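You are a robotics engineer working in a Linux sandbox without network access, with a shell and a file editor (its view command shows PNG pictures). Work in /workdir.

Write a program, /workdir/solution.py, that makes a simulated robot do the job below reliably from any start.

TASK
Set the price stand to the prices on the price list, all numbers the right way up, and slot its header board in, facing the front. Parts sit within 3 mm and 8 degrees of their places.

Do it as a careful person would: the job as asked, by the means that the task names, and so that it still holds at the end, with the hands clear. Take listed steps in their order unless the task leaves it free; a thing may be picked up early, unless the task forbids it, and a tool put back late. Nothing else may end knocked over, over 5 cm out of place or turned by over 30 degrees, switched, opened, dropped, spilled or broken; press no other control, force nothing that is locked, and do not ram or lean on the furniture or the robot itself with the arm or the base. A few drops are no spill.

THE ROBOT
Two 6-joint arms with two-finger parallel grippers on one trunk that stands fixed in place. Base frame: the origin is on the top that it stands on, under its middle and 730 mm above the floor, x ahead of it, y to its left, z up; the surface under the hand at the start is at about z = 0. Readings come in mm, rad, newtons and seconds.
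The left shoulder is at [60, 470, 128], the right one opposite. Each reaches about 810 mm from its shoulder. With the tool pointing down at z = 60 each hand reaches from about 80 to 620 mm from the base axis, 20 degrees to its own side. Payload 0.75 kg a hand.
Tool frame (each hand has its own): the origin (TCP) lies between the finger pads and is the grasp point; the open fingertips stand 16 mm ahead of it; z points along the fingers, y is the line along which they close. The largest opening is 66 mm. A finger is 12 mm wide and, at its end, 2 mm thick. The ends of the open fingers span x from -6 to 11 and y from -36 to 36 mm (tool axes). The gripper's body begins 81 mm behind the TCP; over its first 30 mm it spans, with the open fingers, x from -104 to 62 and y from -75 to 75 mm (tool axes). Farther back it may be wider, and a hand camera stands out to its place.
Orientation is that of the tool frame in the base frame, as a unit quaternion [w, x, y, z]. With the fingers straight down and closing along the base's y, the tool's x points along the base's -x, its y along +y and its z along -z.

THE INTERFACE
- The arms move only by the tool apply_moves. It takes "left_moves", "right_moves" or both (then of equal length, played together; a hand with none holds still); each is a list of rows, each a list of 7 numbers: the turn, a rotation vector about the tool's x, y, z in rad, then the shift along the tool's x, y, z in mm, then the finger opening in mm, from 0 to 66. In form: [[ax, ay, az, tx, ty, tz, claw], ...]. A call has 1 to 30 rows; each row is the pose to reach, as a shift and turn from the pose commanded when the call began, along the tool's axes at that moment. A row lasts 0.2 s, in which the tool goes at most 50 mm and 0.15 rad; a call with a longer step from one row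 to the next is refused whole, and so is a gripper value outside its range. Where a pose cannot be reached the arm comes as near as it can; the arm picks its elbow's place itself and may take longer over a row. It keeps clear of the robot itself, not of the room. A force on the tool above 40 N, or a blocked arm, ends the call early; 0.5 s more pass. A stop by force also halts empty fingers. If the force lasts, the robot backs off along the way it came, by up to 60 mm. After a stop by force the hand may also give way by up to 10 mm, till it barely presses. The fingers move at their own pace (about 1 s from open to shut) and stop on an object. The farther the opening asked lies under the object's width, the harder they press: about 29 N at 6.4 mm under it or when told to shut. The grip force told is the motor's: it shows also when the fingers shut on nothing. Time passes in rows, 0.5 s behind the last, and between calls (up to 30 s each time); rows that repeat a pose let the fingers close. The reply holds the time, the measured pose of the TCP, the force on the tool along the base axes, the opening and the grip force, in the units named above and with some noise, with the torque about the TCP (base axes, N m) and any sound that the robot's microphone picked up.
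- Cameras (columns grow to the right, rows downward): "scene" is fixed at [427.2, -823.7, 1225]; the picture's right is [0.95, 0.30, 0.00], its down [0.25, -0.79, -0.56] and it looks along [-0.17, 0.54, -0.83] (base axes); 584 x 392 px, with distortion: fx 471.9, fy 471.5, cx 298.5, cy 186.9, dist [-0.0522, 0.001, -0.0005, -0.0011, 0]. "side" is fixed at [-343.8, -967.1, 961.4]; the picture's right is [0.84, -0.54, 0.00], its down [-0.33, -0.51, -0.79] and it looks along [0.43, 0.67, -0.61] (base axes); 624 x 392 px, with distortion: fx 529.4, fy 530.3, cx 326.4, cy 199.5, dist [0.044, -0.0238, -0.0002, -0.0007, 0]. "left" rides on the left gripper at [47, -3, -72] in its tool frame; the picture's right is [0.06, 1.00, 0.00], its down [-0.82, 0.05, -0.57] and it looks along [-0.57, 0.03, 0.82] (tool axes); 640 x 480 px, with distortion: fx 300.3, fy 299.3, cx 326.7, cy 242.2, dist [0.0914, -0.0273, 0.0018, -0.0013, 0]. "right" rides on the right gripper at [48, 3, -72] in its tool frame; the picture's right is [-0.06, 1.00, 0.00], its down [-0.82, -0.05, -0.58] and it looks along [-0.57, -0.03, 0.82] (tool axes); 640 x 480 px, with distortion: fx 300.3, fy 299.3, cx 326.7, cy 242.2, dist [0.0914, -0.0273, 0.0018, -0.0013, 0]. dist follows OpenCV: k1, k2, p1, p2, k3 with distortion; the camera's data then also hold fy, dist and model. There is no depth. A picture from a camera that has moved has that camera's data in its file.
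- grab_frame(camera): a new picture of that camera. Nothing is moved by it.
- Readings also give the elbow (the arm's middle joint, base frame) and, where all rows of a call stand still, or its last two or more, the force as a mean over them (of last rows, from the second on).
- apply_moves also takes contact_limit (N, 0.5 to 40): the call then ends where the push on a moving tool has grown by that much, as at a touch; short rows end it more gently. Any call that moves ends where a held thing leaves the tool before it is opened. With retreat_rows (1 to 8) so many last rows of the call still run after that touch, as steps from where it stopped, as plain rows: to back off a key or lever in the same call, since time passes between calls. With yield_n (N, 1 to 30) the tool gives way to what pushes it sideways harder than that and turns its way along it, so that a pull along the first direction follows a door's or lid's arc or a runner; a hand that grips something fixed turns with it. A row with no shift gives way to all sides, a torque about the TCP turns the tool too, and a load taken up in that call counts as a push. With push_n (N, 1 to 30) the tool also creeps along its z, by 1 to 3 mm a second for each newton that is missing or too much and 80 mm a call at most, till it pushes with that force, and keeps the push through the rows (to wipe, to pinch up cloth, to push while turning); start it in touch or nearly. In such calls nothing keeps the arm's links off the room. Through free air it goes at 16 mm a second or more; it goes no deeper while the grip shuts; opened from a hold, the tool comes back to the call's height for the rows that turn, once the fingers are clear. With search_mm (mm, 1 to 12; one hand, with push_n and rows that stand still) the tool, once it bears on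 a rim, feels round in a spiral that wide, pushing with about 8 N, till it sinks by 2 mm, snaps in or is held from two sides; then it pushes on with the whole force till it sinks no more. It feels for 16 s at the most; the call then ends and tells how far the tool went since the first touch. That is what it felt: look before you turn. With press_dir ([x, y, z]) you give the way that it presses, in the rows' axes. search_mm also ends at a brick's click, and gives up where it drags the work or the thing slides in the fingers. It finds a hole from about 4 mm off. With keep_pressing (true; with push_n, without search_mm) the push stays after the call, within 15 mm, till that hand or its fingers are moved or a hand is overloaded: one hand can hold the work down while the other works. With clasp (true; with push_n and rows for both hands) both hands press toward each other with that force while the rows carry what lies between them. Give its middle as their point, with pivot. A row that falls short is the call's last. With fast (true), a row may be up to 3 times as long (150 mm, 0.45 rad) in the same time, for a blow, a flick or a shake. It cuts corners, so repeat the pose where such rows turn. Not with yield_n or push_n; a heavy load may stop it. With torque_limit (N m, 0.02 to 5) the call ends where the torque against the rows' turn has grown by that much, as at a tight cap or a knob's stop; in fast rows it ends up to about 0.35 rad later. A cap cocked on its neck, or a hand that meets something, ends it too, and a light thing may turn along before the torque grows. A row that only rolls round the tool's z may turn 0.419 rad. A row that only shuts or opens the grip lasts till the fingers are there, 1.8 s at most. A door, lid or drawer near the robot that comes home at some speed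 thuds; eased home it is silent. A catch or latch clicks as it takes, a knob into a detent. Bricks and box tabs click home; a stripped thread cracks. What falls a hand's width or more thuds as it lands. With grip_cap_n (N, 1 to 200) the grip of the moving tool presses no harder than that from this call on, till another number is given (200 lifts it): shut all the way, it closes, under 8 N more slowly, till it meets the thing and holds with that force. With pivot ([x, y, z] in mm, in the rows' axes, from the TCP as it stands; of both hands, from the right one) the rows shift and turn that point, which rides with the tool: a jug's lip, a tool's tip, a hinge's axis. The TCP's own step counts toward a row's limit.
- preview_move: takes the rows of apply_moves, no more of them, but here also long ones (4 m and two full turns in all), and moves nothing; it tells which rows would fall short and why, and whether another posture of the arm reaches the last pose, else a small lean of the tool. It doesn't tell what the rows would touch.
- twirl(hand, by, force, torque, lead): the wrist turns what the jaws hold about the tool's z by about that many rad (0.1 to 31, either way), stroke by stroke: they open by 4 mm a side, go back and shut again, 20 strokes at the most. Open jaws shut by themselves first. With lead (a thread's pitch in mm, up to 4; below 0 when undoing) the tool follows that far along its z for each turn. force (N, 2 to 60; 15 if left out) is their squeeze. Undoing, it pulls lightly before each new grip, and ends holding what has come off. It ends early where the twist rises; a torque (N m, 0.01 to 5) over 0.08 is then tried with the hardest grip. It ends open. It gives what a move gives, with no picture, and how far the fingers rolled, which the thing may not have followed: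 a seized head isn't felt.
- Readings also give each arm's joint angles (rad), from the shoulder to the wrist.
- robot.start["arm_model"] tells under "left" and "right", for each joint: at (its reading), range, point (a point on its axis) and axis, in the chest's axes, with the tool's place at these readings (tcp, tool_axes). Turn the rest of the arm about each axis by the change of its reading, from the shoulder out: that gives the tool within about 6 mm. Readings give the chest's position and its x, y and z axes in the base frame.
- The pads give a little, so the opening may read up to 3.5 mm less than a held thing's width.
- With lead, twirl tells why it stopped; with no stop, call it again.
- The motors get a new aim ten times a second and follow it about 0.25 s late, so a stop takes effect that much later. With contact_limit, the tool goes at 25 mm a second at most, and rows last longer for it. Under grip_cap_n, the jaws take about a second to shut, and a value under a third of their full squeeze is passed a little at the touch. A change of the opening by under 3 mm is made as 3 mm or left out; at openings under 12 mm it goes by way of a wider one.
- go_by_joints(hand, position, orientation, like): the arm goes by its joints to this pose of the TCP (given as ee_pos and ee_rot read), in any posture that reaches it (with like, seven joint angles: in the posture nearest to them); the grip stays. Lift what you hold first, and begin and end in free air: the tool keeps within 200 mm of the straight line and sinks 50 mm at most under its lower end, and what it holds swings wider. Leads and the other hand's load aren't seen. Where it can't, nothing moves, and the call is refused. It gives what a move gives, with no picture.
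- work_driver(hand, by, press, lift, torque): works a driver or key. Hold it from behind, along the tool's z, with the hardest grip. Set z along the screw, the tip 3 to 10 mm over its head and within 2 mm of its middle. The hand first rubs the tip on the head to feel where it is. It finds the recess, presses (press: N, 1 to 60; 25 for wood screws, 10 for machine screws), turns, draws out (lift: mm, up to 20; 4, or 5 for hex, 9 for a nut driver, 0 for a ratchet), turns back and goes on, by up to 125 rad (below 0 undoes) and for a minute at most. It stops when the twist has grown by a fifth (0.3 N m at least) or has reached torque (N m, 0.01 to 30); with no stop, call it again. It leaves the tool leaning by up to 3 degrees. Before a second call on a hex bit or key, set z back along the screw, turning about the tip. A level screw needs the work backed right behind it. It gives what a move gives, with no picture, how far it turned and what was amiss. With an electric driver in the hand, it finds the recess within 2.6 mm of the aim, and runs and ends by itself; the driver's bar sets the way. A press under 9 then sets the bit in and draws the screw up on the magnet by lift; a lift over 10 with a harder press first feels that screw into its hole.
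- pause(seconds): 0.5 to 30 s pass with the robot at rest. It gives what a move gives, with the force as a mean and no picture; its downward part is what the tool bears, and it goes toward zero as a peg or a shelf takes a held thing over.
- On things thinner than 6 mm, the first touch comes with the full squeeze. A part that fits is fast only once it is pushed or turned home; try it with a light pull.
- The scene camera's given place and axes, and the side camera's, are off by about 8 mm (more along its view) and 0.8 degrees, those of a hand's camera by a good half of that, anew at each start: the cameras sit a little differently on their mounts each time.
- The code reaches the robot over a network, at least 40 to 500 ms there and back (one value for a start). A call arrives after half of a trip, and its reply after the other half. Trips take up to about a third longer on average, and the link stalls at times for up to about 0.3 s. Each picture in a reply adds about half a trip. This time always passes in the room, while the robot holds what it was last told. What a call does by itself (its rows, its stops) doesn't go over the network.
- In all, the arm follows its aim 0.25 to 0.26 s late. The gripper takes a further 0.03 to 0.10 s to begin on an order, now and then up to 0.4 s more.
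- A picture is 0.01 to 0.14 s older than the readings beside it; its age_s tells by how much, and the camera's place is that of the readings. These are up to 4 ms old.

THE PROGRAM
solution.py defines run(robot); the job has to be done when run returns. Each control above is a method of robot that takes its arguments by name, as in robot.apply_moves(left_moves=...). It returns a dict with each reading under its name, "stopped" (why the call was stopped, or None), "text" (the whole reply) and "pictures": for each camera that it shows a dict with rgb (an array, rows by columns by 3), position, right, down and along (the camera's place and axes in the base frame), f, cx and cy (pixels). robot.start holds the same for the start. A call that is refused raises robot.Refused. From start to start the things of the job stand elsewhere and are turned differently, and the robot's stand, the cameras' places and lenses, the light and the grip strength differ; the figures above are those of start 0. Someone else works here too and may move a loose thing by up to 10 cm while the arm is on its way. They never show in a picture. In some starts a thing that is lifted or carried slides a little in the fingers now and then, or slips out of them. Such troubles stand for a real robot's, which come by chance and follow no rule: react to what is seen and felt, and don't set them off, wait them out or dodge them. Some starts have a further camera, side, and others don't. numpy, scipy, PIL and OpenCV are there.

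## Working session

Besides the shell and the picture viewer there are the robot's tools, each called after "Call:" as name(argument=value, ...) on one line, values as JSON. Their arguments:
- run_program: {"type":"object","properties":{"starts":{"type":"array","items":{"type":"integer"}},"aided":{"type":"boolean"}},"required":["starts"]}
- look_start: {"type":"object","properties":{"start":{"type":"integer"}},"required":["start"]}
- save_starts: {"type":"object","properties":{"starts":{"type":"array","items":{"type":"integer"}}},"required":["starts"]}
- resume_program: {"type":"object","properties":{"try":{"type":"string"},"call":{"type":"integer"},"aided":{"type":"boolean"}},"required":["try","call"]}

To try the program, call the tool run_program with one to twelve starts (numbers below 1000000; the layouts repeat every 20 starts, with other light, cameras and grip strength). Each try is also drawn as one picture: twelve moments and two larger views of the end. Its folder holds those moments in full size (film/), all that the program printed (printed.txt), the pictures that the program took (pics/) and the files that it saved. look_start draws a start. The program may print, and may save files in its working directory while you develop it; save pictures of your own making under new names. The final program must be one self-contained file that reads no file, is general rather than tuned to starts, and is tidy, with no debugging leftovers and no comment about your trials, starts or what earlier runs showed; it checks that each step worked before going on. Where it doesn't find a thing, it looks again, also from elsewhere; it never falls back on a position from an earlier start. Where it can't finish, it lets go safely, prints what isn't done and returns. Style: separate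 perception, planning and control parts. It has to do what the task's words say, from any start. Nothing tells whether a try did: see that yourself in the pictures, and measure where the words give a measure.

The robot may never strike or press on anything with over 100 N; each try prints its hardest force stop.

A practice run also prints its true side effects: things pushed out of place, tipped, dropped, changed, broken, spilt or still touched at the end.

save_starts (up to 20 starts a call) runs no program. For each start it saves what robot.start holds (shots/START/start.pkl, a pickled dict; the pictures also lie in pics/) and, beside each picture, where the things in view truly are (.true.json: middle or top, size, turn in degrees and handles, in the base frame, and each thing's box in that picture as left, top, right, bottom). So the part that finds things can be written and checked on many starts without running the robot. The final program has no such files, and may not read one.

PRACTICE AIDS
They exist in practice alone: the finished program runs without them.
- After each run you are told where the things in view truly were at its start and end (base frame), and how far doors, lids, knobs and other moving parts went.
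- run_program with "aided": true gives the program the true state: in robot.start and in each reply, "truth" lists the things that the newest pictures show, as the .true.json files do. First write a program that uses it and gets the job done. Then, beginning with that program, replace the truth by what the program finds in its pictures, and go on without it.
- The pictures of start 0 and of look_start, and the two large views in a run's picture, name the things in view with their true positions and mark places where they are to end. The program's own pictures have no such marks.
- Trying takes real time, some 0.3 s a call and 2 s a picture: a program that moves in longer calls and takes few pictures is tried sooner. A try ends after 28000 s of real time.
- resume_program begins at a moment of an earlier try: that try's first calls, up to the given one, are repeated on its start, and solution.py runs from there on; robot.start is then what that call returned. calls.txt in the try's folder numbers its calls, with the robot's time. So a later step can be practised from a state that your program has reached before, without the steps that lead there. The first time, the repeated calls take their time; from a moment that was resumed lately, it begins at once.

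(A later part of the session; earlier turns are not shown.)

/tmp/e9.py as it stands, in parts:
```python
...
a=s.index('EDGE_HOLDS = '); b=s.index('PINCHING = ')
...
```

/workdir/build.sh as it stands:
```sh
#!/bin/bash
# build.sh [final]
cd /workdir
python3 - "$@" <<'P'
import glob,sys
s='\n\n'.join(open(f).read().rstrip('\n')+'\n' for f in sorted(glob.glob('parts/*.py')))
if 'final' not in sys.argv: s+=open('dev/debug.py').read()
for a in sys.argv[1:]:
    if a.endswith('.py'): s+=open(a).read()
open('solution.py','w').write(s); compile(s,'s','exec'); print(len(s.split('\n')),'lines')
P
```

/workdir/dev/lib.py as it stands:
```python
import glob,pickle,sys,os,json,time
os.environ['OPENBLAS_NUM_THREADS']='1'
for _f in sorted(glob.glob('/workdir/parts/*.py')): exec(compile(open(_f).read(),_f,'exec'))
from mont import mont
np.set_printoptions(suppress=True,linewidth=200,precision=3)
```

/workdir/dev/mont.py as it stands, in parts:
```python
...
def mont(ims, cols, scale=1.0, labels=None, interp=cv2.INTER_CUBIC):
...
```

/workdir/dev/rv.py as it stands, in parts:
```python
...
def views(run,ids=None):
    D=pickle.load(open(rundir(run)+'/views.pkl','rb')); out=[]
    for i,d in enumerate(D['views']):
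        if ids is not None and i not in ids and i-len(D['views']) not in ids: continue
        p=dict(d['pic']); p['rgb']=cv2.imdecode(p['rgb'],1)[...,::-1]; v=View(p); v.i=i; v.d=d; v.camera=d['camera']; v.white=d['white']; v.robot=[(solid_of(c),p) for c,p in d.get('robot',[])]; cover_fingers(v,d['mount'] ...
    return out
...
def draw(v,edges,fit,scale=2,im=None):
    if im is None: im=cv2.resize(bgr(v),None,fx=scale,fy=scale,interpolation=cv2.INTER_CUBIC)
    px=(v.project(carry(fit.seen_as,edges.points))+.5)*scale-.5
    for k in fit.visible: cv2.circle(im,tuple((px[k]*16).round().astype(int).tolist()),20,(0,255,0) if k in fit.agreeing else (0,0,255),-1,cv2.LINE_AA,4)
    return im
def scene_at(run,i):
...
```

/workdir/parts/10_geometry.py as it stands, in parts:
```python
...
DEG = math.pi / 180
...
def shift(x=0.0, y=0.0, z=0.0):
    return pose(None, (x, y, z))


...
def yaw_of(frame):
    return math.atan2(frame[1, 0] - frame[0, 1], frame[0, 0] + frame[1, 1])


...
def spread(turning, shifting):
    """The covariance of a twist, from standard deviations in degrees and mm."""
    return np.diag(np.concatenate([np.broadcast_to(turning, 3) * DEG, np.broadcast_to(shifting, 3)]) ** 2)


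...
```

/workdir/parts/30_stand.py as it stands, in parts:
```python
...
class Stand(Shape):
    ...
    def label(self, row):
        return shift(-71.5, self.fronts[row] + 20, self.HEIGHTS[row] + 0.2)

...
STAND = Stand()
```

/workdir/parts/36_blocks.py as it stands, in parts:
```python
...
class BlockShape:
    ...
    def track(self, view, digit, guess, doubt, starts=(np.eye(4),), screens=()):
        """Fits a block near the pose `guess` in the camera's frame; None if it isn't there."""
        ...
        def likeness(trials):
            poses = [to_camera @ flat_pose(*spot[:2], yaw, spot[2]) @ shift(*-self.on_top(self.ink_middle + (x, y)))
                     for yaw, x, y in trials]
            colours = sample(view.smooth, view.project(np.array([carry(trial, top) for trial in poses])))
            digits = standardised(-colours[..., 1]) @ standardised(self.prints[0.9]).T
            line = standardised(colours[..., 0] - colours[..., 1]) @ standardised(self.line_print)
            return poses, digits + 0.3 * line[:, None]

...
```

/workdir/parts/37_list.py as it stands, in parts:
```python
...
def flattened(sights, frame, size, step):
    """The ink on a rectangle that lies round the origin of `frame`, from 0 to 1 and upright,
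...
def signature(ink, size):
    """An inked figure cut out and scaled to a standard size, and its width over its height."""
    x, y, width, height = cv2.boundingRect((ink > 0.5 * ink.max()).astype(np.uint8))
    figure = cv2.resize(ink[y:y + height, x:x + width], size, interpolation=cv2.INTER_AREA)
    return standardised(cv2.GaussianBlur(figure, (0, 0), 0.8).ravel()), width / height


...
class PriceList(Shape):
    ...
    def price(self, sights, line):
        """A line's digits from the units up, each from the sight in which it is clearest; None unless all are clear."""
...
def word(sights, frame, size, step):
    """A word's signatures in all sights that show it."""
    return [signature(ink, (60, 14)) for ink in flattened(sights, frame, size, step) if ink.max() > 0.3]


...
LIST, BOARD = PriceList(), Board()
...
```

Call:
run_program(starts=[910,911,912,913,914,915,916,917,918,919])

```text
start 910: the program ran to its end; ended at 720 s after 345 calls; force stops 0; side effects: none; picture: runs/037_start910/film.png
truly, at the start (base frame, mm): price stand middle [315.0, -9.0, 28.0], turned -7.0 degrees; number two block middle [279.0, -344.0, 16.0], turned -106.0 degrees; number seven block middle [166.0, -197.0, 16.0], turned 2.0 degrees; number zero block middle [161.0, -255.0, 16.0], turned -91.0 degrees; number three block middle [401.0, 290.0, 16.0], turned -90.0 degrees; number two block middle [153.0, 108.0, 16.0], turned 145.0 degrees; number zero block middle [147.0, -90.0, 16.0], turned -29.0 degrees; number eight block middle [376.0, 180.0, 16.0], turned -71.0 degrees; number six block middle [175.0, 172.0, 16.0], turned 28.0 degrees; number zero block middle [107.0, 229.0, 16.0], turned -6.0 degrees; number one block middle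 [220.0, -178.0, 16.0], turned 23.0 degrees; number zero block middle [285.0, 153.0, 16.0], turned -179.0 degrees; number eight block middle [290.0, -187.0, 16.0], turned -128.0 degrees; number zero block middle [447.0, -167.0, 16.0], turned -126.0 degrees; header board middle [436.0, -282.0, 39.0], turned -86.0 degrees; number nine block middle [345.0, -165.0, 16.0], turned -89.0 degrees
truly, at the end (base frame, mm): price stand middle [315.0, -10.0, 28.0], turned -7.0 degrees; number two block middle [313.0, -95.0, 25.0], turned -7.0 degrees; number seven block middle [344.0, -99.0, 25.0], turned -7.0 degrees; number zero block middle [331.0, 48.0, 52.0], turned -7.0 degrees; number three block middle [319.0, -48.0, 34.0], turned -6.0 degrees; number two block middle [350.0, -51.0, 34.0], turned -7.0 degrees; number zero block middle [393.0, 40.0, 52.0], turned -8.0 degrees; number eight block middle [325.0, 1.0, 43.0], turned -7.0 degrees; number six block middle [356.0, -3.0, 43.0], turned -7.0 degrees; number zero block middle [380.0, -55.0, 34.0], turned -6.0 degrees; number one block middle [300.0, 52.0, 52.0], turned -7.0 degrees; number zero block middle [386.0, -7.0, 43.0], turned -7.0 degrees; number eight block middle [361.0, 44.0, 52.0], turned -7.0 degrees; number zero block middle [374.0, -103.0, 25.0], turned -7.0 degrees; header board middle [328.0, 86.0, 75.0], turned -7.0 degrees; white bonbon middle [300.0, -411.0, 14.0], turned -81.0 degrees

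start 911: the program ran to its end; ended at 782 s after 347 calls; force stops 0; side effects: none; picture: runs/037_start911/film.png
truly, at the start (base frame, mm): price stand middle [343.0, 14.0, 28.0], turned 177.0 degrees; number two block middle [114.0, -214.0, 16.0], turned -84.0 degrees; number seven block middle [179.0, -185.0, 16.0], turned 47.0 degrees; number zero block middle [176.0, -259.0, 16.0], turned -96.0 degrees; number three block middle [418.0, 298.0, 16.0], turned -83.0 degrees; number two block middle [269.0, 173.0, 16.0], turned 159.0 degrees; number zero block middle [162.0, -70.0, 16.0], turned -28.0 degrees; number eight block middle [422.0, 191.0, 16.0], turned -70.0 degrees; number six block middle [144.0, 132.0, 16.0], turned 41.0 degrees; number zero block middle [136.0, 265.0, 16.0], turned 35.0 degrees; number one block middle [98.0, -129.0, 16.0], turned -29.0 degrees; number zero block middle [314.0, 166.0, 16.0], turned 161.0 degrees; number eight block middle [233.0, -192.0, 16.0], turned -100.0 degrees; number zero block middle [262.0, -146.0, 16.0], turned -119.0 degrees; header board middle [418.0, -251.0, 39.0], turned -82.0 degrees; header holder middle [418.0, -251.0, 9.0], turned -82.0 degrees
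truly, at the end (base frame, mm): price stand middle [343.0, 15.0, 28.0], turned 177.0 degrees; number two block middle [340.0, 100.0, 25.0], turned 178.0 degrees; number seven block middle [309.0, 101.0, 25.0], turned 177.0 degrees; number zero block middle [273.0, 7.0, 43.0], turned 177.0 degrees; number three block middle [338.0, 52.0, 34.0], turned 176.0 degrees; number two block middle [307.0, 53.0, 34.0], turned 177.0 degrees; number zero block middle [276.0, 56.0, 34.0], turned 177.0 degrees; number eight block middle [302.0, -43.0, 52.0], turned 177.0 degrees; number six block middle [304.0, 5.0, 43.0], turned 177.0 degrees; number zero block middle [333.0, -44.0, 52.0], turned 176.0 degrees; number one block middle [363.0, -46.0, 52.0], turned 177.0 degrees; number zero block middle [271.0, -41.0, 52.0], turned 177.0 degrees; number eight block middle [335.0, 4.0, 43.0], turned 177.0 degrees; number zero block middle [279.0, 104.0, 25.0], turned 177.0 degrees; header board middle [338.0, -81.0, 75.0], turned 177.0 degrees; white bonbon middle [300.0, -411.0, 14.0], turned -81.0 degrees

start 912: the program ran to its end; ended at 657 s after 305 calls; force stops 0; side effects: none; picture: runs/037_start912/film.png
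truly, at the start (base frame, mm): price stand middle [363.0, 64.0, 28.0], turned -95.0 degrees; number two block middle [144.0, -181.0, 16.0], turned -64.0 degrees; number seven block middle [165.0, -91.0, 16.0], turned 36.0 degrees; number zero block middle [258.0, -226.0, 16.0], turned -75.0 degrees; number three block middle [279.0, 355.0, 16.0], turned -64.0 degrees; number two block middle [400.0, 224.0, 16.0], turned 150.0 degrees; number zero block middle [212.0, -45.0, 16.0], turned 17.0 degrees; number eight block middle [348.0, 232.0, 16.0], turned -76.0 degrees; number six block middle [125.0, 123.0, 16.0], turned 46.0 degrees; number zero block middle [97.0, 241.0, 16.0], turned -33.0 degrees; number one block middle [243.0, -160.0, 16.0], turned -24.0 degrees; number zero block middle [290.0, 231.0, 16.0], turned -165.0 degrees; number eight block middle [290.0, -135.0, 16.0], turned -127.0 degrees; number zero block middle [302.0, -83.0, 16.0], turned -90.0 degrees; header board middle [434.0, -215.0, 39.0], turned -122.0 degrees; number nine block middle [345.0, -115.0, 16.0], turned -89.0 degrees
truly, at the end (base frame, mm): price stand middle [363.0, 64.0, 28.0], turned -95.0 degrees; number two block middle [278.0, 64.0, 25.0], turned -95.0 degrees; number seven block middle [275.0, 33.0, 25.0], turned -96.0 degrees; number zero block middle [321.0, -3.0, 34.0], turned -95.0 degrees; number three block middle [326.0, 59.0, 34.0], turned -95.0 degrees; number two block middle [323.0, 29.0, 34.0], turned -95.0 degrees; number zero block middle [369.0, -6.0, 43.0], turned -95.0 degrees; number eight block middle [419.0, 20.0, 52.0], turned -95.0 degrees; number six block middle [371.0, 24.0, 43.0], turned -95.0 degrees; number zero block middle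 [416.0, -11.0, 52.0], turned -95.0 degrees; number one block middle [424.0, 82.0, 52.0], turned -95.0 degrees; number zero block middle [422.0, 51.0, 52.0], turned -95.0 degrees; number eight block middle [374.0, 56.0, 43.0], turned -95.0 degrees; number zero block middle [272.0, 2.0, 25.0], turned -95.0 degrees; header board middle [459.0, 56.0, 75.0], turned -95.0 degrees; white bonbon middle [300.0, -417.0, 14.0], turned -89.0 degrees

start 913: the program ran to its end; ended at 632 s after 271 calls; force stops 0; side effects: none; picture: runs/037_start913/film.png
truly, at the start (base frame, mm): price stand middle [344.0, 3.0, 28.0], turned -77.0 degrees; number two block middle [111.0, -152.0, 16.0], turned -90.0 degrees; number seven block middle [292.0, -241.0, 16.0], turned -12.0 degrees; number zero block middle [173.0, -241.0, 16.0], turned -71.0 degrees; number three block middle [369.0, 295.0, 16.0], turned -97.0 degrees; number two block middle [270.0, 175.0, 16.0], turned 152.0 degrees; number zero block middle [153.0, -113.0, 16.0], turned -10.0 degrees; number eight block middle [348.0, 172.0, 16.0], turned -51.0 degrees; number six block middle [205.0, 171.0, 16.0], turned 36.0 degrees; number zero block middle [296.0, 305.0, 16.0], turned -27.0 degrees; number one block middle [125.0, -204.0, 16.0], turned -13.0 degrees; number zero block middle [391.0, 219.0, 16.0], turned 174.0 degrees; number eight block middle [210.0, -181.0, 16.0], turned -111.0 degrees; number zero block middle [381.0, -220.0, 16.0], turned -106.0 degrees; header board middle [435.0, -257.0, 39.0], turned -90.0 degrees; number nine block middle [345.0, -165.0, 16.0], turned -89.0 degrees
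truly, at the end (base frame, mm): price stand middle [345.0, 3.0, 28.0], turned -77.0 degrees; number two block middle [263.0, -24.0, 25.0], turned -77.0 degrees; number seven block middle [270.0, -54.0, 25.0], turned -77.0 degrees; number zero block middle [404.0, 8.0, 52.0], turned -78.0 degrees; number three block middle [310.0, -13.0, 34.0], turned -77.0 degrees; number two block middle [317.0, -44.0, 34.0], turned -77.0 degrees; number zero block middle [277.0, -84.0, 25.0], turned -77.0 degrees; number eight block middle [357.0, -3.0, 43.0], turned -78.0 degrees; number six block middle [364.0, -33.0, 43.0], turned -77.0 degrees; number zero block middle [324.0, -74.0, 34.0], turned -77.0 degrees; number one block middle [397.0, 38.0, 52.0], turned -77.0 degrees; number zero block middle [418.0, -53.0, 52.0], turned -77.0 degrees; number eight block middle [411.0, -22.0, 52.0], turned -78.0 degrees; number zero block middle [371.0, -63.0, 43.0], turned -77.0 degrees; header board middle [438.0, 24.0, 75.0], turned -78.0 degrees; white bonbon middle [300.0, -411.0, 14.0], turned -81.0 degrees

start 914: the program ran to its end; ended at 657 s after 290 calls; force stops 0; side effects: none; picture: runs/037_start914/film.png
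truly, at the start (base frame, mm): price stand middle [357.0, -11.0, 28.0], turned 83.0 degrees; number two block middle [168.0, -307.0, 16.0], turned -55.0 degrees; number seven block middle [265.0, -216.0, 16.0], turned 7.0 degrees; number zero block middle [303.0, -295.0, 16.0], turned -132.0 degrees; number three block middle [177.0, 241.0, 16.0], turned -85.0 degrees; number two block middle [174.0, 120.0, 16.0], turned -172.0 degrees; number zero block middle [161.0, -129.0, 16.0], turned 37.0 degrees; number eight block middle [308.0, 153.0, 16.0], turned -47.0 degrees; number six block middle [181.0, 176.0, 16.0], turned 22.0 degrees; number zero block middle [222.0, 277.0, 16.0], turned 33.0 degrees; number one block middle [235.0, -268.0, 16.0], turned -11.0 degrees; number zero block middle [439.0, 178.0, 16.0], turned -159.0 degrees; number eight block middle [277.0, -163.0, 16.0], turned -82.0 degrees; number zero block middle [345.0, -239.0, 16.0], turned -77.0 degrees; header board middle [418.0, -254.0, 39.0], turned -90.0 degrees; number nine block middle [345.0, -165.0, 16.0], turned -89.0 degrees
truly, at the end (base frame, mm): price stand middle [357.0, -11.0, 28.0], turned 83.0 degrees; number two block middle [442.0, -13.0, 25.0], turned 83.0 degrees; number seven block middle [446.0, 18.0, 25.0], turned 84.0 degrees; number zero block middle [306.0, 66.0, 52.0], turned 84.0 degrees; number three block middle [394.0, -7.0, 34.0], turned 83.0 degrees; number two block middle [398.0, 24.0, 34.0], turned 82.0 degrees; number zero block middle [354.0, 60.0, 43.0], turned 83.0 degrees; number eight block middle [346.0, -2.0, 43.0], turned 83.0 degrees; number six block middle [350.0, 30.0, 43.0], turned 83.0 degrees; number zero block middle [450.0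, 48.0, 25.0], turned 83.0 degrees; number one block middle [295.0, -26.0, 52.0], turned 84.0 degrees; number zero block middle [401.0, 55.0, 34.0], turned 83.0 degrees; number eight block middle [303.0, 35.0, 52.0], turned 84.0 degrees; number zero block middle [299.0, 5.0, 52.0], turned 83.0 degrees; header board middle [261.0, 0.0, 75.0], turned 83.0 degrees; white bonbon middle [300.0, -411.0, 14.0], turned -81.0 degrees

start 915: the program ran to its end; ended at 596 s after 278 calls; force stops 0; side effects: none; picture: runs/037_start915/film.png
truly, at the start (base frame, mm): price stand middle [264.0, -7.0, 28.0], turned -78.0 degrees; number two block middle [354.0, -312.0, 16.0], turned -66.0 degrees; number seven block middle [277.0, -230.0, 16.0], turned -14.0 degrees; number zero block middle [190.0, -270.0, 16.0], turned -103.0 degrees; number three block middle [390.0, 175.0, 16.0], turned -61.0 degrees; number two block middle [271.0, 158.0, 16.0], turned 174.0 degrees; number zero block middle [242.0, -178.0, 16.0], turned 0.0 degrees; number eight block middle [435.0, 130.0, 16.0], turned -62.0 degrees; number six block middle [169.0, 178.0, 16.0], turned 14.0 degrees; number zero block middle [285.0, 318.0, 16.0], turned 35.0 degrees; number one block middle [191.0, -190.0, 16.0], turned 2.0 degrees; number zero block middle [323.0, 269.0, 16.0], turned 169.0 degrees; number eight block middle [298.0, -175.0, 16.0], turned -99.0 degrees; number zero block middle [351.0, -224.0, 16.0], turned -110.0 degrees; header board middle [458.0, -271.0, 39.0], turned -107.0 degrees; price list middle [588.0, 54.0, 133.0], turned -91.0 degrees
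truly, at the end (base frame, mm): price stand middle [264.0, -7.0, 28.0], turned -78.0 degrees; number two block middle [237.0, -52.0, 34.0], turned -78.0 degrees; number seven block middle [189.0, -63.0, 25.0], turned -77.0 degrees; number zero block middle [324.0, -1.0, 52.0], turned -77.0 degrees; number three block middle [230.0, -22.0, 34.0], turned -78.0 degrees; number two block middle [183.0, -33.0, 25.0], turned -78.0 degrees; number zero block middle [243.0, -83.0, 34.0], turned -78.0 degrees; number eight block middle [330.0, -32.0, 52.0], turned -78.0 degrees; number six block middle [284.0, -42.0, 43.0], turned -78.0 degrees; number zero block middle [290.0, -72.0, 43.0], turned -78.0 degrees; number one block middle [317.0, 29.0, 52.0], turned -78.0 degrees; number zero block middle [337.0, -62.0, 52.0], turned -78.0 degrees; number eight block middle [277.0, -12.0, 43.0], turned -78.0 degrees; number zero block middle [197.0, -93.0, 25.0], turned -78.0 degrees; header board middle [358.0, 14.0, 75.0], turned -78.0 degrees; white bonbon middle [300.0, -411.0, 14.0], turned -81.0 degrees

start 916: the program ran to its end; ended at 617 s after 281 calls; force stops 0; side effects: none; picture: runs/037_start916/film.png
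truly, at the start (base frame, mm): price stand middle [299.0, -13.0, 28.0], turned -99.0 degrees; number two block middle [132.0, -253.0, 16.0], turned -102.0 degrees; number seven block middle [281.0, -216.0, 16.0], turned 12.0 degrees; number zero block middle [182.0, -257.0, 16.0], turned -64.0 degrees; number three block middle [394.0, 189.0, 16.0], turned -49.0 degrees; number two block middle [291.0, 153.0, 16.0], turned -172.0 degrees; number zero block middle [138.0, -123.0, 16.0], turned 3.0 degrees; number eight block middle [469.0, 155.0, 16.0], turned -123.0 degrees; number six block middle [169.0, 162.0, 16.0], turned -26.0 degrees; number zero block middle [318.0, 345.0, 16.0], turned 27.0 degrees; number one block middle [249.0, -283.0, 16.0], turned -9.0 degrees; number zero block middle [399.0, 144.0, 16.0], turned -157.0 degrees; number eight block middle [206.0, -171.0, 16.0], turned -125.0 degrees; number zero block middle [464.0, -91.0, 16.0], turned -115.0 degrees; header board middle [418.0, -271.0, 39.0], turned -104.0 degrees; number four block middle [285.0, 225.0, 16.0], turned -2.0 degrees
truly, at the end (base frame, mm): price stand middle [299.0, -13.0, 28.0], turned -99.0 degrees; number two block middle [214.0, -8.0, 25.0], turned -99.0 degrees; number seven block middle [209.0, -38.0, 25.0], turned -99.0 degrees; number zero block middle [251.0, -77.0, 34.0], turned -99.0 degrees; number three block middle [261.0, -15.0, 34.0], turned -99.0 degrees; number two block middle [256.0, -46.0, 34.0], turned -99.0 degrees; number zero block middle [356.0, -30.0, 52.0], turned -99.0 degrees; number eight block middle [351.0, -60.0, 52.0], turned -98.0 degrees; number six block middle [303.0, -53.0, 43.0], turned -99.0 degrees; number zero block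 middle [299.0, -84.0, 43.0], turned -99.0 degrees; number one block middle [361.0, 1.0, 52.0], turned -100.0 degrees; number zero block middle [346.0, -91.0, 52.0], turned -99.0 degrees; number eight block middle [308.0, -22.0, 43.0], turned -100.0 degrees; number zero block middle [203.0, -69.0, 25.0], turned -99.0 degrees; header board middle [394.0, -27.0, 75.0], turned -99.0 degrees; white bonbon middle [300.0, -411.0, 14.0], turned -81.0 degrees

start 917: the program ran to its end; ended at 686 s after 308 calls; force stops 0; side effects: none; picture: runs/037_start917/film.png
truly, at the start (base frame, mm): price stand middle [327.0, 6.0, 28.0], turned 169.0 degrees; number two block middle [138.0, -291.0, 16.0], turned -86.0 degrees; number seven block middle [148.0, -197.0, 16.0], turned 20.0 degrees; number zero block middle [276.0, -330.0, 16.0], turned -60.0 degrees; number three block middle [411.0, 216.0, 16.0], turned -50.0 degrees; number two block middle [292.0, 172.0, 16.0], turned 169.0 degrees; number zero block middle [285.0, -232.0, 16.0], turned -18.0 degrees; number eight block middle [365.0, 171.0, 16.0], turned -82.0 degrees; number six block middle [144.0, 110.0, 16.0], turned -14.0 degrees; number zero block middle [270.0, 280.0, 16.0], turned -21.0 degrees; number one block middle [140.0, -120.0, 16.0], turned 11.0 degrees; number zero block middle [361.0, 257.0, 16.0], turned 163.0 degrees; number eight block middle [264.0, -153.0, 16.0], turned -110.0 degrees; number zero block middle [369.0, -261.0, 16.0], turned -99.0 degrees; header board middle [426.0, -260.0, 39.0], turned -89.0 degrees; number nine block middle [345.0, -165.0, 16.0], turned -89.0 degrees
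truly, at the end (base frame, mm): price stand middle [327.0, 6.0, 28.0], turned 169.0 degrees; number two block middle [336.0, 91.0, 25.0], turned 169.0 degrees; number seven block middle [306.0, 97.0, 25.0], turned 168.0 degrees; number zero block middle [256.0, 8.0, 43.0], turned 169.0 degrees; number three block middle [327.0, 43.0, 34.0], turned 169.0 degrees; number two block middle [296.0, 50.0, 34.0], turned 169.0 degrees; number zero block middle [265.0, 55.0, 34.0], turned 169.0 degrees; number eight block middle [277.0, -44.0, 52.0], turned 169.0 degrees; number six block middle [286.0, 2.0, 43.0], turned 169.0 degrees; number zero block middle [247.0, -38.0, 52.0], turned 169.0 degrees; number one block middle [338.0, -56.0, 52.0], turned 169.0 degrees; number zero block middle [307.0, -50.0, 52.0], turned 169.0 degrees; number eight block middle [316.0, -4.0, 43.0], turned 169.0 degrees; number zero block middle [275.0, 103.0, 25.0], turned 169.0 degrees; header board middle [307.0, -88.0, 75.0], turned 169.0 degrees; white bonbon middle [300.0, -411.0, 14.0], turned -81.0 degrees

start 918: the program ran to its end; ended at 640 s after 297 calls; force stops 0; side effects: none; picture: runs/037_start918/film.png
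truly, at the start (base frame, mm): price stand middle [274.0, 109.0, 28.0], turned -97.0 degrees; number two block middle [287.0, -231.0, 16.0], turned -60.0 degrees; number seven block middle [293.0, -135.0, 16.0], turned -16.0 degrees; number zero block middle [330.0, -185.0, 16.0], turned -110.0 degrees; number three block middle [412.0, 260.0, 16.0], turned -89.0 degrees; number two block middle [283.0, 267.0, 16.0], turned -176.0 degrees; number zero block middle [106.0, 32.0, 16.0], turned -15.0 degrees; number eight block middle [466.0, 259.0, 16.0], turned -59.0 degrees; number six block middle [166.0, 264.0, 16.0], turned 31.0 degrees; number zero block middle [342.0, 276.0, 16.0], turned -14.0 degrees; number one block middle [234.0, -71.0, 16.0], turned -23.0 degrees; number zero block middle [417.0, 330.0, 16.0], turned 147.0 degrees; number eight block middle [291.0, -50.0, 16.0], turned -98.0 degrees; number zero block middle [241.0, -128.0, 16.0], turned -95.0 degrees; header board middle [415.0, -167.0, 39.0], turned -85.0 degrees; number nine block middle [345.0, -65.0, 16.0], turned -89.0 degrees
truly, at the end (base frame, mm): price stand middle [274.0, 109.0, 28.0], turned -97.0 degrees; number two block middle [188.0, 112.0, 25.0], turned -97.0 degrees; number seven block middle [185.0, 81.0, 25.0], turned -97.0 degrees; number zero block middle [276.0, 38.0, 43.0], turned -97.0 degrees; number three block middle [236.0, 105.0, 34.0], turned -97.0 degrees; number two block middle [232.0, 75.0, 34.0], turned -97.0 degrees; number zero block middle [323.0, 32.0, 52.0], turned -97.0 degrees; number eight block middle [328.0, 63.0, 52.0], turned -97.0 degrees; number six block middle [280.0, 69.0, 43.0], turned -97.0 degrees; number zero block middle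 [229.0, 44.0, 34.0], turned -97.0 degrees; number one block middle [335.0, 125.0, 52.0], turned -97.0 degrees; number zero block middle [181.0, 50.0, 25.0], turned -98.0 degrees; number eight block middle [283.0, 100.0, 43.0], turned -97.0 degrees; number zero block middle [331.0, 94.0, 52.0], turned -97.0 degrees; header board middle [369.0, 97.0, 75.0], turned -97.0 degrees; heart bonbon middle [299.0, -423.0, 14.0], turned -87.0 degrees

start 919: the program ran to its end; ended at 144 s after 56 calls; force stops 0; side effects: none; picture: runs/037_start919/film.png
truly, at the start (base frame, mm): price stand middle [280.0, -110.0, 28.0], turned -81.0 degrees; number two block middle [335.0, -368.0, 16.0], turned -90.0 degrees; number seven block middle [292.0, -306.0, 16.0], turned 13.0 degrees; number zero block middle [177.0, -277.0, 16.0], turned -66.0 degrees; number three block middle [329.0, 234.0, 16.0], turned -45.0 degrees; number two block middle [387.0, 101.0, 16.0], turned -163.0 degrees; number zero block middle [119.0, -201.0, 16.0], turned 0.0 degrees; number eight block middle [279.0, 47.0, 16.0], turned -114.0 degrees; number six block middle [199.0, 75.0, 16.0], turned 20.0 degrees; number zero block middle [255.0, 239.0, 16.0], turned 3.0 degrees; number one block middle [114.0, -291.0, 16.0], turned -6.0 degrees; number zero block middle [332.0, 63.0, 16.0], turned 141.0 degrees; number eight block middle [239.0, -289.0, 16.0], turned -107.0 degrees; number zero block middle [441.0, -242.0, 16.0], turned -89.0 degrees; header board middle [406.0, -373.0, 39.0], turned -95.0 degrees; number nine block middle [345.0, -265.0, 16.0], turned -89.0 degrees
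truly, at the end (base frame, mm): price stand middle [280.0, -110.0, 28.0], turned -81.0 degrees; number two block middle [335.0, -368.0, 16.0], turned -90.0 degrees; number seven block middle [292.0, -306.0, 16.0], turned 13.0 degrees; number zero block middle [177.0, -277.0, 16.0], turned -66.0 degrees; number three block middle [329.0, 234.0, 16.0], turned -45.0 degrees; number two block middle [387.0, 101.0, 16.0], turned -163.0 degrees; number zero block middle [119.0, -201.0, 16.0], turned 0.0 degrees; number eight block middle [279.0, 47.0, 16.0], turned -114.0 degrees; number six block middle [199.0, 75.0, 16.0], turned 20.0 degrees; number zero block middle [255.0, 239.0, 16.0], turned 3.0 degrees; number one block middle [114.0, -291.0, 16.0], turned -6.0 degrees; number zero block middle [332.0, 63.0, 16.0], turned 141.0 degrees; number eight block middle [239.0, -289.0, 16.0], turned -107.0 degrees; number zero block middle [441.0, -242.0, 16.0], turned -89.0 degrees; header board middle [406.0, -373.0, 39.0], turned -95.0 degrees; white bonbon middle [300.0, -511.0, 14.0], turned -81.0 degrees
Stopped because the prices can't be read. Not done: all prices, the header board.
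```

```bash
cd /workdir && cp solution.py final_v2.py.bak && ./build.sh && sed -n 1,108p parts/37_list.py && cd dev && python3 - <<'P'
from lib import *
fs=[f for f in sorted(glob.glob('/workdir/runs/037_start919/pics/*.png')) if '000_' not in f]
print(len(fs))
cv2.imwrite('/workdir/v/a.png',mont([cv2.imread(f) for f in fs],5,0.5,[os.path.basename(f)[:-4] for f in fs]))
P
```

```text
2937 lines
# ======================================================================
# Perception: the price list and the header board
# ======================================================================

def flattened(sights, frame, size, step):
    """The ink on a rectangle that lies round the origin of `frame`, from 0 to 1 and upright,
    once for each sight (view, seen_as) that shows all of it."""
    xs, ys = (np.arange(-length / 2, length / 2, step) for length in size)
    points = grid(xs, -ys, [0]).reshape(len(xs), len(ys), 3).swapaxes(0, 1)
    for view, seen_as in sights:
        pixels = view.project(carry(seen_as @ frame, points))
        if view.shows(pixels).all():
            shade = sample(view.smooth, pixels)[..., 1]
            yield np.clip(1 - shade / max(np.percentile(shade, 85), 1), 0, 1)


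def signature(ink, size):
    """An inked figure cut out and scaled to a standard size, and its width over its height."""
    x, y, width, height = cv2.boundingRect((ink > 0.5 * ink.max()).astype(np.uint8))
    figure = cv2.resize(ink[y:y + height, x:x + width], size, interpolation=cv2.INTER_AREA)
    return standardised(cv2.GaussianBlur(figure, (0, 0), 0.8).ravel()), width / height


def likeness(one, other):
    return one[0] @ other[0] - 0.5 * abs(math.log(one[1] / other[1]))


class PriceList(Shape):
    """The leaning card. Its frame lies on the table under its lower edge, y to the back;
    on its SHEET, y runs up the card."""

    NAME = "price list"
    HALF_WIDTH, LENGTH, LEAN = 210.5, 301.0, 30 * DEG
    SHEET = pose(turn((math.pi / 2 - LEAN, 0, 0))) @ shift(0, 4, 0)
    FACE = np.array([-0.87, 0, 0.5])
    LINES, RULE = (211.5, 168.0, 124.5, 81.0), 241.8
    DIGIT_COLUMNS, NAME_MIDDLE, NAME_SIZE = (105.5, 82.5, 59.5, 36.5), -97.0, (172.0, 40.0)

    def __init__(self):
        face = self.SHEET[:3, 2]
        corners = carry(self.SHEET, [(x * self.HALF_WIDTH, y, 0) for y in (0, self.LENGTH) for x in (-1, 1)])
        strokes = [(-180, self.RULE, 180, self.RULE, 40)] + [(x, y - 10, x, y + 2, 3) for y in self.LINES
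                                                             for x in (160.8, 171.2)]
        self.edges = Edges(rectangle(corners[0], corners[1] - corners[0], corners[2] - corners[0], 12, 1, RED)
                           + [(*carry(self.SHEET, [(x0, y0, 0), (x1, y1, 0)]),
                               count, STROKE, np.zeros(3), -GREEN, [face])
                              for x0, y0, x1, y1, count in strokes])
        prices = grid(self.DIGIT_COLUMNS[:3], self.LINES, [0])
        words = np.vstack([grid([-165, -145, -125, 140, 163], self.LINES, [0]), grid([-160, -100, -20], [268], [0])])
        self.probes = carry(self.SHEET, np.vstack([prices, words])).round()
        self.probe_weights = np.repeat([2.0, -1.0], [len(prices), len(words)])
        self.solid = Solid(*([low, high, high * (1, 1.5, 0)] for low, high in zip(corners[:2], corners[2:])))
        self.solids = [self.solid]
        self.digits = []
        for loops in DIGIT_OUTLINES:
            canvas = np.zeros((240, 240), np.float32)
            cv2.fillPoly(canvas, [np.round(loop * (10, -10.8) + 120).astype(np.int32) for loop in loops], 1)
            self.digits.append(signature(canvas, (14, 20)))

    def evidence(self, view):
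        """Red print on white counts for, black print against."""
        ground = cv2.morphologyEx(view.smooth, cv2.MORPH_CLOSE, np.ones((21, 21))) / view.white
        white = (ground[..., 1] > 60) & (ground[..., 2] > 0.85 * ground[..., 0])
        ink = (view.smooth[..., 1] < 0.65 * ground[..., 1]) & white
        return cv2.GaussianBlur(ink * np.where(view.redness > 0.15, 1, -1).astype(np.float32), (0, 0), 4)

    def proves(self, fit):
        rule = self.edges.kind == STROKE
        return fit.share > 0.6 and len(fit.agreeing) >= 50 and rule[fit.agreeing].sum() >= 20

    def price(self, sights, line):
        """A line's digits from the units up, each from the sight in which it is clearest; None unless all are clear."""
        digits = []
        for column in self.DIGIT_COLUMNS:
            inks = list(flattened(sights, self.SHEET @ shift(column, line), (23, 40), 0.5))
            if not inks:
                return None
            figures = [signature(ink, (14, 20)) for ink in inks if (ink > 0.3).mean() > 0.04]
            if not figures:
                break
            scores = max(([likeness(figure, digit) for digit in self.digits] for figure in figures), key=max)
            if max(scores) < max(0.7, sorted(scores)[-2] + 0.04):
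                return None
            digits.append(int(np.argmax(scores)))
        return digits or None


def word(sights, frame, size, step):
    """A word's signatures in all sights that show it."""
    return [signature(ink, (60, 14)) for ink in flattened(sights, frame, size, step) if ink.max() > 0.3]


def read_prices(list_sights, stand_sights):
    """The digit for each hole (row, column), by matching the stand's labels to the list's
    names; None unless everything could be read."""
    prices = [LIST.price(list_sights, line) for line in LIST.LINES]
    names = [word(list_sights, LIST.SHEET @ shift(LIST.NAME_MIDDLE, line), LIST.NAME_SIZE, 1.0) for line in LIST.LINES]
    labels = [word(stand_sights, STAND.label(row), np.subtract(STAND.LABEL, 4), 0.4) for row in range(STAND.ROWS)]
    if not all(prices + names + labels):
        return None
    scores = np.array([[max(likeness(*pair) for pair in itertools.product(label, name)) for name in names]
                       for label in labels])
    rows, lines = linear_sum_assignment(-scores)
    if scores[rows, lines].min() < 0.45:
        return None
    return {(int(row), column): digit for row, line in zip(rows, lines) for column, digit in enumerate(prices[line])}


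22
```

View /workdir/v/a.png

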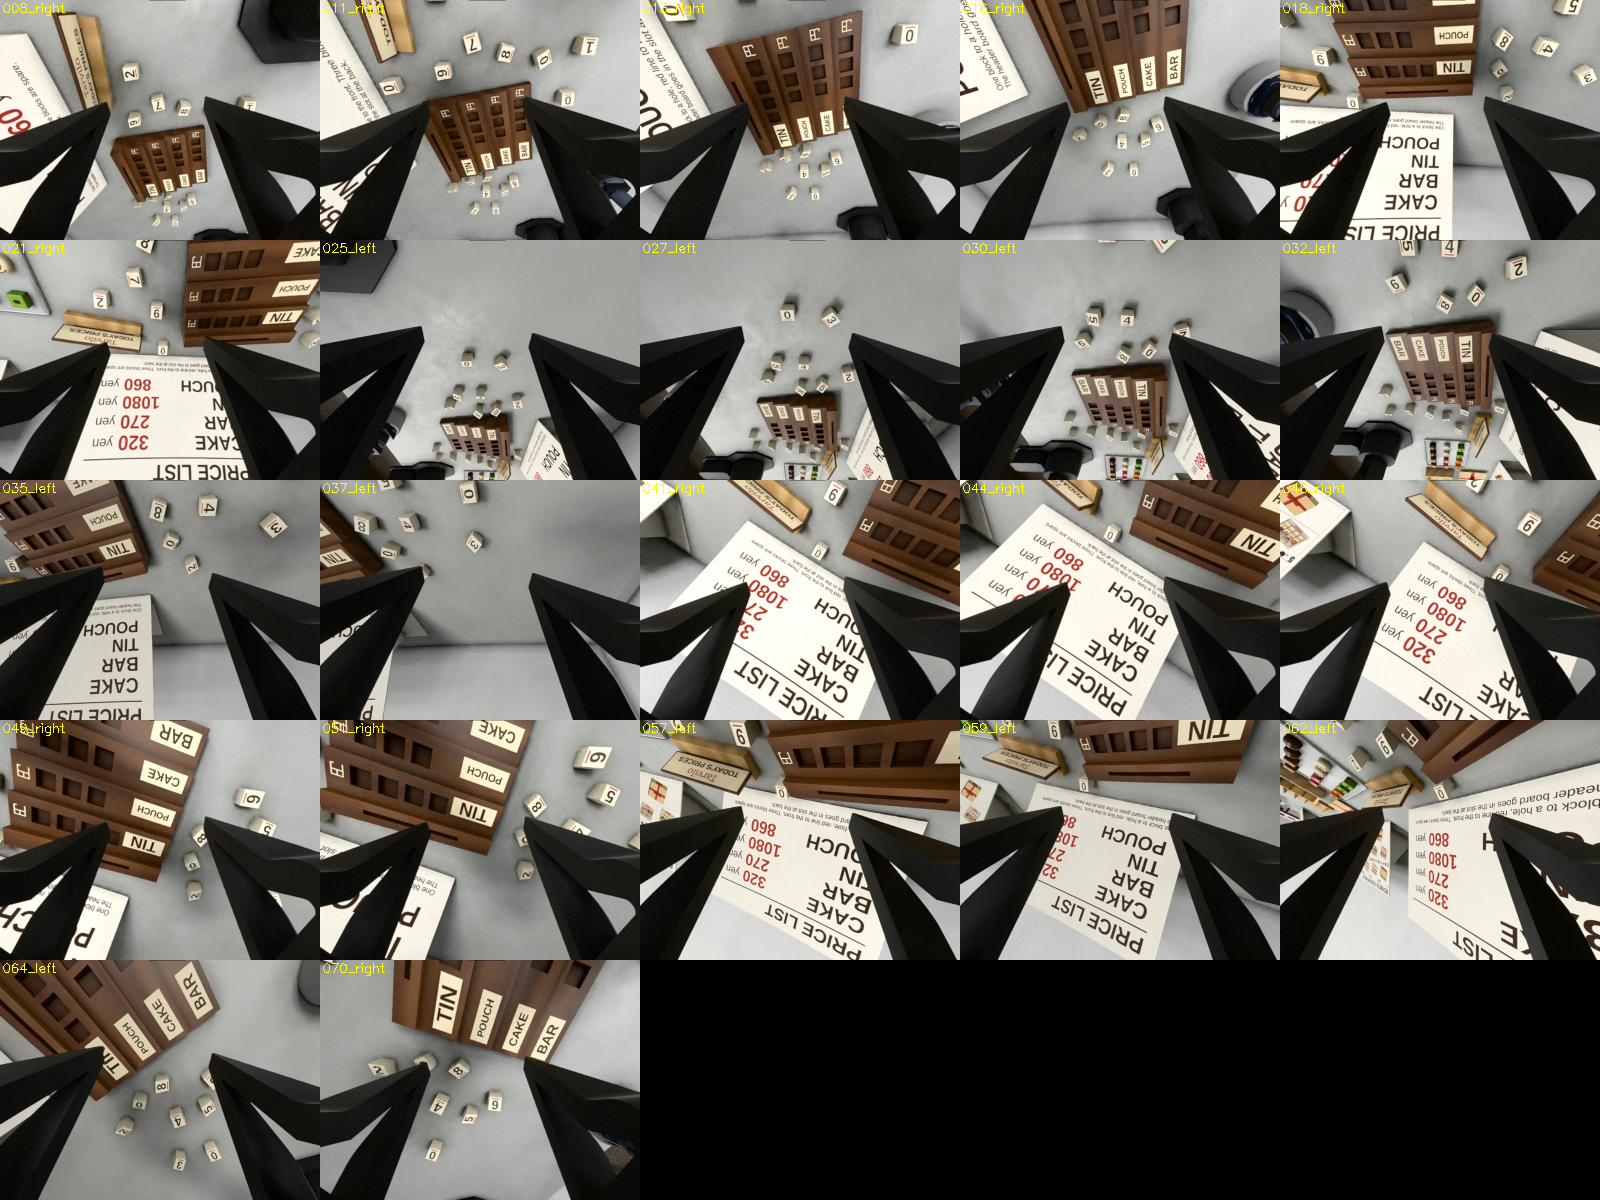

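Call:
run_program(starts=[919], aided=true)

```text
start 919: the program ran to its end; ended at 141 s after 56 calls; force stops 0; side effects: none; picture: runs/038_start919/film.png
truly, at the start (base frame, mm): price stand middle [280.0, -110.0, 28.0], turned -81.0 degrees; number two block middle [335.0, -368.0, 16.0], turned -90.0 degrees; number seven block middle [292.0, -306.0, 16.0], turned 13.0 degrees; number zero block middle [177.0, -277.0, 16.0], turned -66.0 degrees; number three block middle [329.0, 234.0, 16.0], turned -45.0 degrees; number two block middle [387.0, 101.0, 16.0], turned -163.0 degrees; number zero block middle [119.0, -201.0, 16.0], turned 0.0 degrees; number eight block middle [279.0, 47.0, 16.0], turned -114.0 degrees; number six block middle [199.0, 75.0, 16.0], turned 20.0 degrees; number zero block middle [255.0, 239.0, 16.0], turned 3.0 degrees; number one block middle [114.0, -291.0, 16.0], turned -6.0 degrees; number zero block middle [332.0, 63.0, 16.0], turned 141.0 degrees; number eight block middle [239.0, -289.0, 16.0], turned -107.0 degrees; number zero block middle [441.0, -242.0, 16.0], turned -89.0 degrees; header board middle [406.0, -373.0, 39.0], turned -95.0 degrees; number nine block middle [345.0, -265.0, 16.0], turned -89.0 degrees
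truly, at the end (base frame, mm): price stand middle [280.0, -110.0, 28.0], turned -81.0 degrees; number two block middle [335.0, -368.0, 16.0], turned -90.0 degrees; number seven block middle [292.0, -306.0, 16.0], turned 13.0 degrees; number zero block middle [177.0, -277.0, 16.0], turned -66.0 degrees; number three block middle [329.0, 234.0, 16.0], turned -45.0 degrees; number two block middle [387.0, 101.0, 16.0], turned -163.0 degrees; number zero block middle [119.0, -201.0, 16.0], turned 0.0 degrees; number eight block middle [279.0, 47.0, 16.0], turned -114.0 degrees; number six block middle [199.0, 75.0, 16.0], turned 20.0 degrees; number zero block middle [255.0, 239.0, 16.0], turned 3.0 degrees; number one block middle [114.0, -291.0, 16.0], turned -6.0 degrees; number zero block middle [332.0, 63.0, 16.0], turned 141.0 degrees; number eight block middle [239.0, -289.0, 16.0], turned -107.0 degrees; number zero block middle [441.0, -242.0, 16.0], turned -89.0 degrees; header board middle [406.0, -373.0, 39.0], turned -95.0 degrees; white bonbon middle [300.0, -511.0, 14.0], turned -81.0 degrees
Stopped because the prices can't be read. Not done: all prices, the header board.
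```

```bash
cd /workdir/dev && grep -n "find\|sees" ../runs/038_start919/log.txt | cut -c1-150 | tail -16; cat > t_read.py <<'P'
from rv import *
run=sys.argv[1]
S,M,d=scene_at(run,int(sys.argv[2])); V=views(run,range(int(sys.argv[2])+1))
print(S.list_place[:3,3],yaw_of(S.list_place)/DEG)
fits=[(v,LIST.track(v,S.list_place,spread(1.5,6),(12,6,3,2))) for v in V]
print([(v.i,len(f.agreeing),round(f.share,2)) for v,f in fits if f])
LS=[(v,f.seen_as) for v,f in fits if f and f.share>.75]
sf=[(v,S.track(STAND,v,S.stand,spread(1,3),(12,8,4,2))) for v in V]
SS=[(v,f.seen_as) for v,f in sf if f and f.share>.75]
print([LIST.price(LS,l) for l in LIST.LINES])
for line in LIST.LINES:
    for c in LIST.DIGIT_COLUMNS:
        o=[]
        for s in LS:
            for ink in flattened([s],LIST.SHEET@shift(c,line),(23,40),.5):
                sc=[likeness(signature(ink,(14,20)),dg) for dg in LIST.digits] if ink.max()>0 else [0]
                o.append(f'{s[0].i}:{(ink>.3).mean():.2f}/{np.argmax(sc)}/{max(sc):.2f}')
        print(line,c,*o)
names=[word(LS,LIST.SHEET@shift(LIST.NAME_MIDDLE,l),LIST.NAME_SIZE,1.0) for l in LIST.LINES]
labels=[word(SS,STAND.label(r),np.subtract(STAND.LABEL,4),.4) for r in range(4)]
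print([len(n) for n in names],[len(n) for n in labels])
if all(names+labels): print(np.array([[max(likeness(*p) for p in itertools.product(a,b)) for b in names] for a in labels]))
ims=[]
for v,f in fits:
    if f: ims.append((v.i,draw(v,LIST.edges,f,1)))
cv2.imwrite('/workdir/v/a.png',mont([i[1] for i in ims],4,.65,[i[0] for i in ims]))
P
python3 t_read.py 038_start919 21
```

```text
37: 30   58.5     sees 4 5 2 6 0 8 slip [-0.0, -0.0, 0.0] [0.2, -0.0, 0.1]
38: 30   58.5     sees 4 8 3 0 9 2 slip [0.0, 0.0, 0.1] [-0.1, 0.0, -0.3]
39: 30   58.5     sees 0 8 4 3 0 slip [-0.0, 0.0, 0.0] [0.1, -0.1, -0.3]
41: 30   58.5   < find price stand = True cpu3.2
42: 30   58.5   < find price list = True cpu1.3
44: 30   58.5   < find header board = True 
51: 33   75.9       sees price stand header board 9 0 slip [-0.1, -0.1, -0.0] [-0.1, -0.1, 0.1]
56: 35   79.0       sees price stand header board 0 slip [-0.1, -0.0, 0.0] [-0.3, 0.1, -0.1]
61: 37   83.4       sees price stand header board 9 0 slip [-0.0, -0.1, 0.0] [0.3, -0.2, -0.2]
66: 39   89.0       sees price stand 6 5 2 0 slip [0.1, -0.0, -0.0] [-0.2, 0.1, 0.1]
71: 41   92.3       sees price stand 6 5 8 2 slip [0.0, 0.0, -0.1] [-0.4, 0.1, -0.0]
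77: 45  106.3       sees price stand header board 9 slip [-0.0, -0.1, 0.1] [0.1, 0.1, -0.0]
82: 47  109.6       sees price stand header board 9 slip [0.1, -0.1, 0.0] [0.2, 0.1, 0.0]
87: 49  113.5       sees price stand header board 9 0 2 slip [-0.0, -0.1, 0.0] [-0.1, 0.3, -0.2]
92: 51  119.3       sees price stand 8 0 5 4 2 0 3 slip [0.1, -0.1, -0.0] [0.4, 0.1, -0.1]
98: 55  134.1       sees price stand 2 8 6 4 5 0 slip [0.0, -0.0, -0.0] [-0.0, -0.2, -0.1]
[ 476.84  -219.034    0.   ] -88.06675338480268
[(4, 70, 1.0), (5, 82, 1.0), (10, 59, 1.0), (12, 106, 1.0), (13, 122, 0.99), (14, 91, 1.0), (17, 113, 0.93), (18, 108, 1.0), (19, 124, 0.99)]
[[0, 2, 3], [0, 7, 2], [0, 8, 0, 1], [0, 6, 8]]
211.5 105.5 5:0.38/0/0.98 14:0.38/0/0.98 17:0.37/0/0.98 19:0.38/0/0.95
211.5 82.5 5:0.35/2/0.99 14:0.34/2/0.98 17:0.34/2/0.97 19:0.34/2/0.98
211.5 59.5 5:0.35/3/0.98 14:0.35/3/0.99 17:0.35/3/0.98 18:0.35/3/0.98 19:0.35/3/0.97
211.5 36.5 5:0.00/4/-0.69 12:0.00/1/0.15 14:0.00/7/0.48 17:0.00/9/0.01 18:0.00/2/-0.96 19:0.00/1/-0.89
168.0 105.5 5:0.38/0/0.98 14:0.38/0/0.98 17:0.38/0/0.98 19:0.40/0/0.96
168.0 82.5 5:0.26/7/0.98 14:0.25/7/0.99 17:0.25/7/0.98 19:0.25/7/0.97
168.0 59.5 5:0.35/2/0.97 12:0.34/2/0.98 14:0.34/2/0.97 17:0.35/2/0.98 18:0.35/2/0.98 19:0.35/2/0.98
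168.0 36.5 5:0.00/4/-0.25 12:0.00/1/0.22 14:0.00/7/0.23 17:0.00/3/-0.02 18:0.00/3/0.31 19:0.00/4/-0.32
124.5 105.5 5:0.38/0/0.98 13:0.38/0/0.98 14:0.38/0/0.99 17:0.38/0/0.98 19:0.39/0/0.96
124.5 82.5 5:0.43/8/0.96 12:0.42/8/0.99 14:0.43/8/0.99 17:0.43/8/0.97 19:0.43/8/0.99
124.5 59.5 5:0.39/0/0.98 12:0.38/0/0.99 14:0.38/0/0.99 17:0.38/0/0.98 18:0.38/0/0.98 19:0.39/0/0.96
124.5 36.5 5:0.28/1/0.96 12:0.28/1/0.98 14:0.28/1/0.98 17:0.28/1/0.97 18:0.28/1/0.98 19:0.29/1/0.96
81.0 105.5 5:0.38/0/0.98 12:0.37/0/0.98 13:0.38/0/0.98 14:0.38/0/0.99 17:0.38/0/0.98 19:0.39/0/0.97
81.0 82.5 5:0.40/6/0.98 12:0.39/6/0.99 13:0.39/6/0.98 14:0.40/6/0.98 17:0.40/6/0.98 19:0.41/6/0.96
81.0 59.5 5:0.43/8/0.97 12:0.42/8/0.97 13:0.43/8/0.97 14:0.43/8/0.99 17:0.43/8/0.99 18:0.42/8/0.99 19:0.43/8/0.97
81.0 36.5 5:0.00/3/-0.88 12:0.00/2/0.07 13:0.00/7/0.36 14:0.00/5/0.04 17:0.00/2/0.13 18:0.00/4/-0.01 19:0.00/6/0.26
[5, 4, 2, 0] [7, 10, 14, 14]
```

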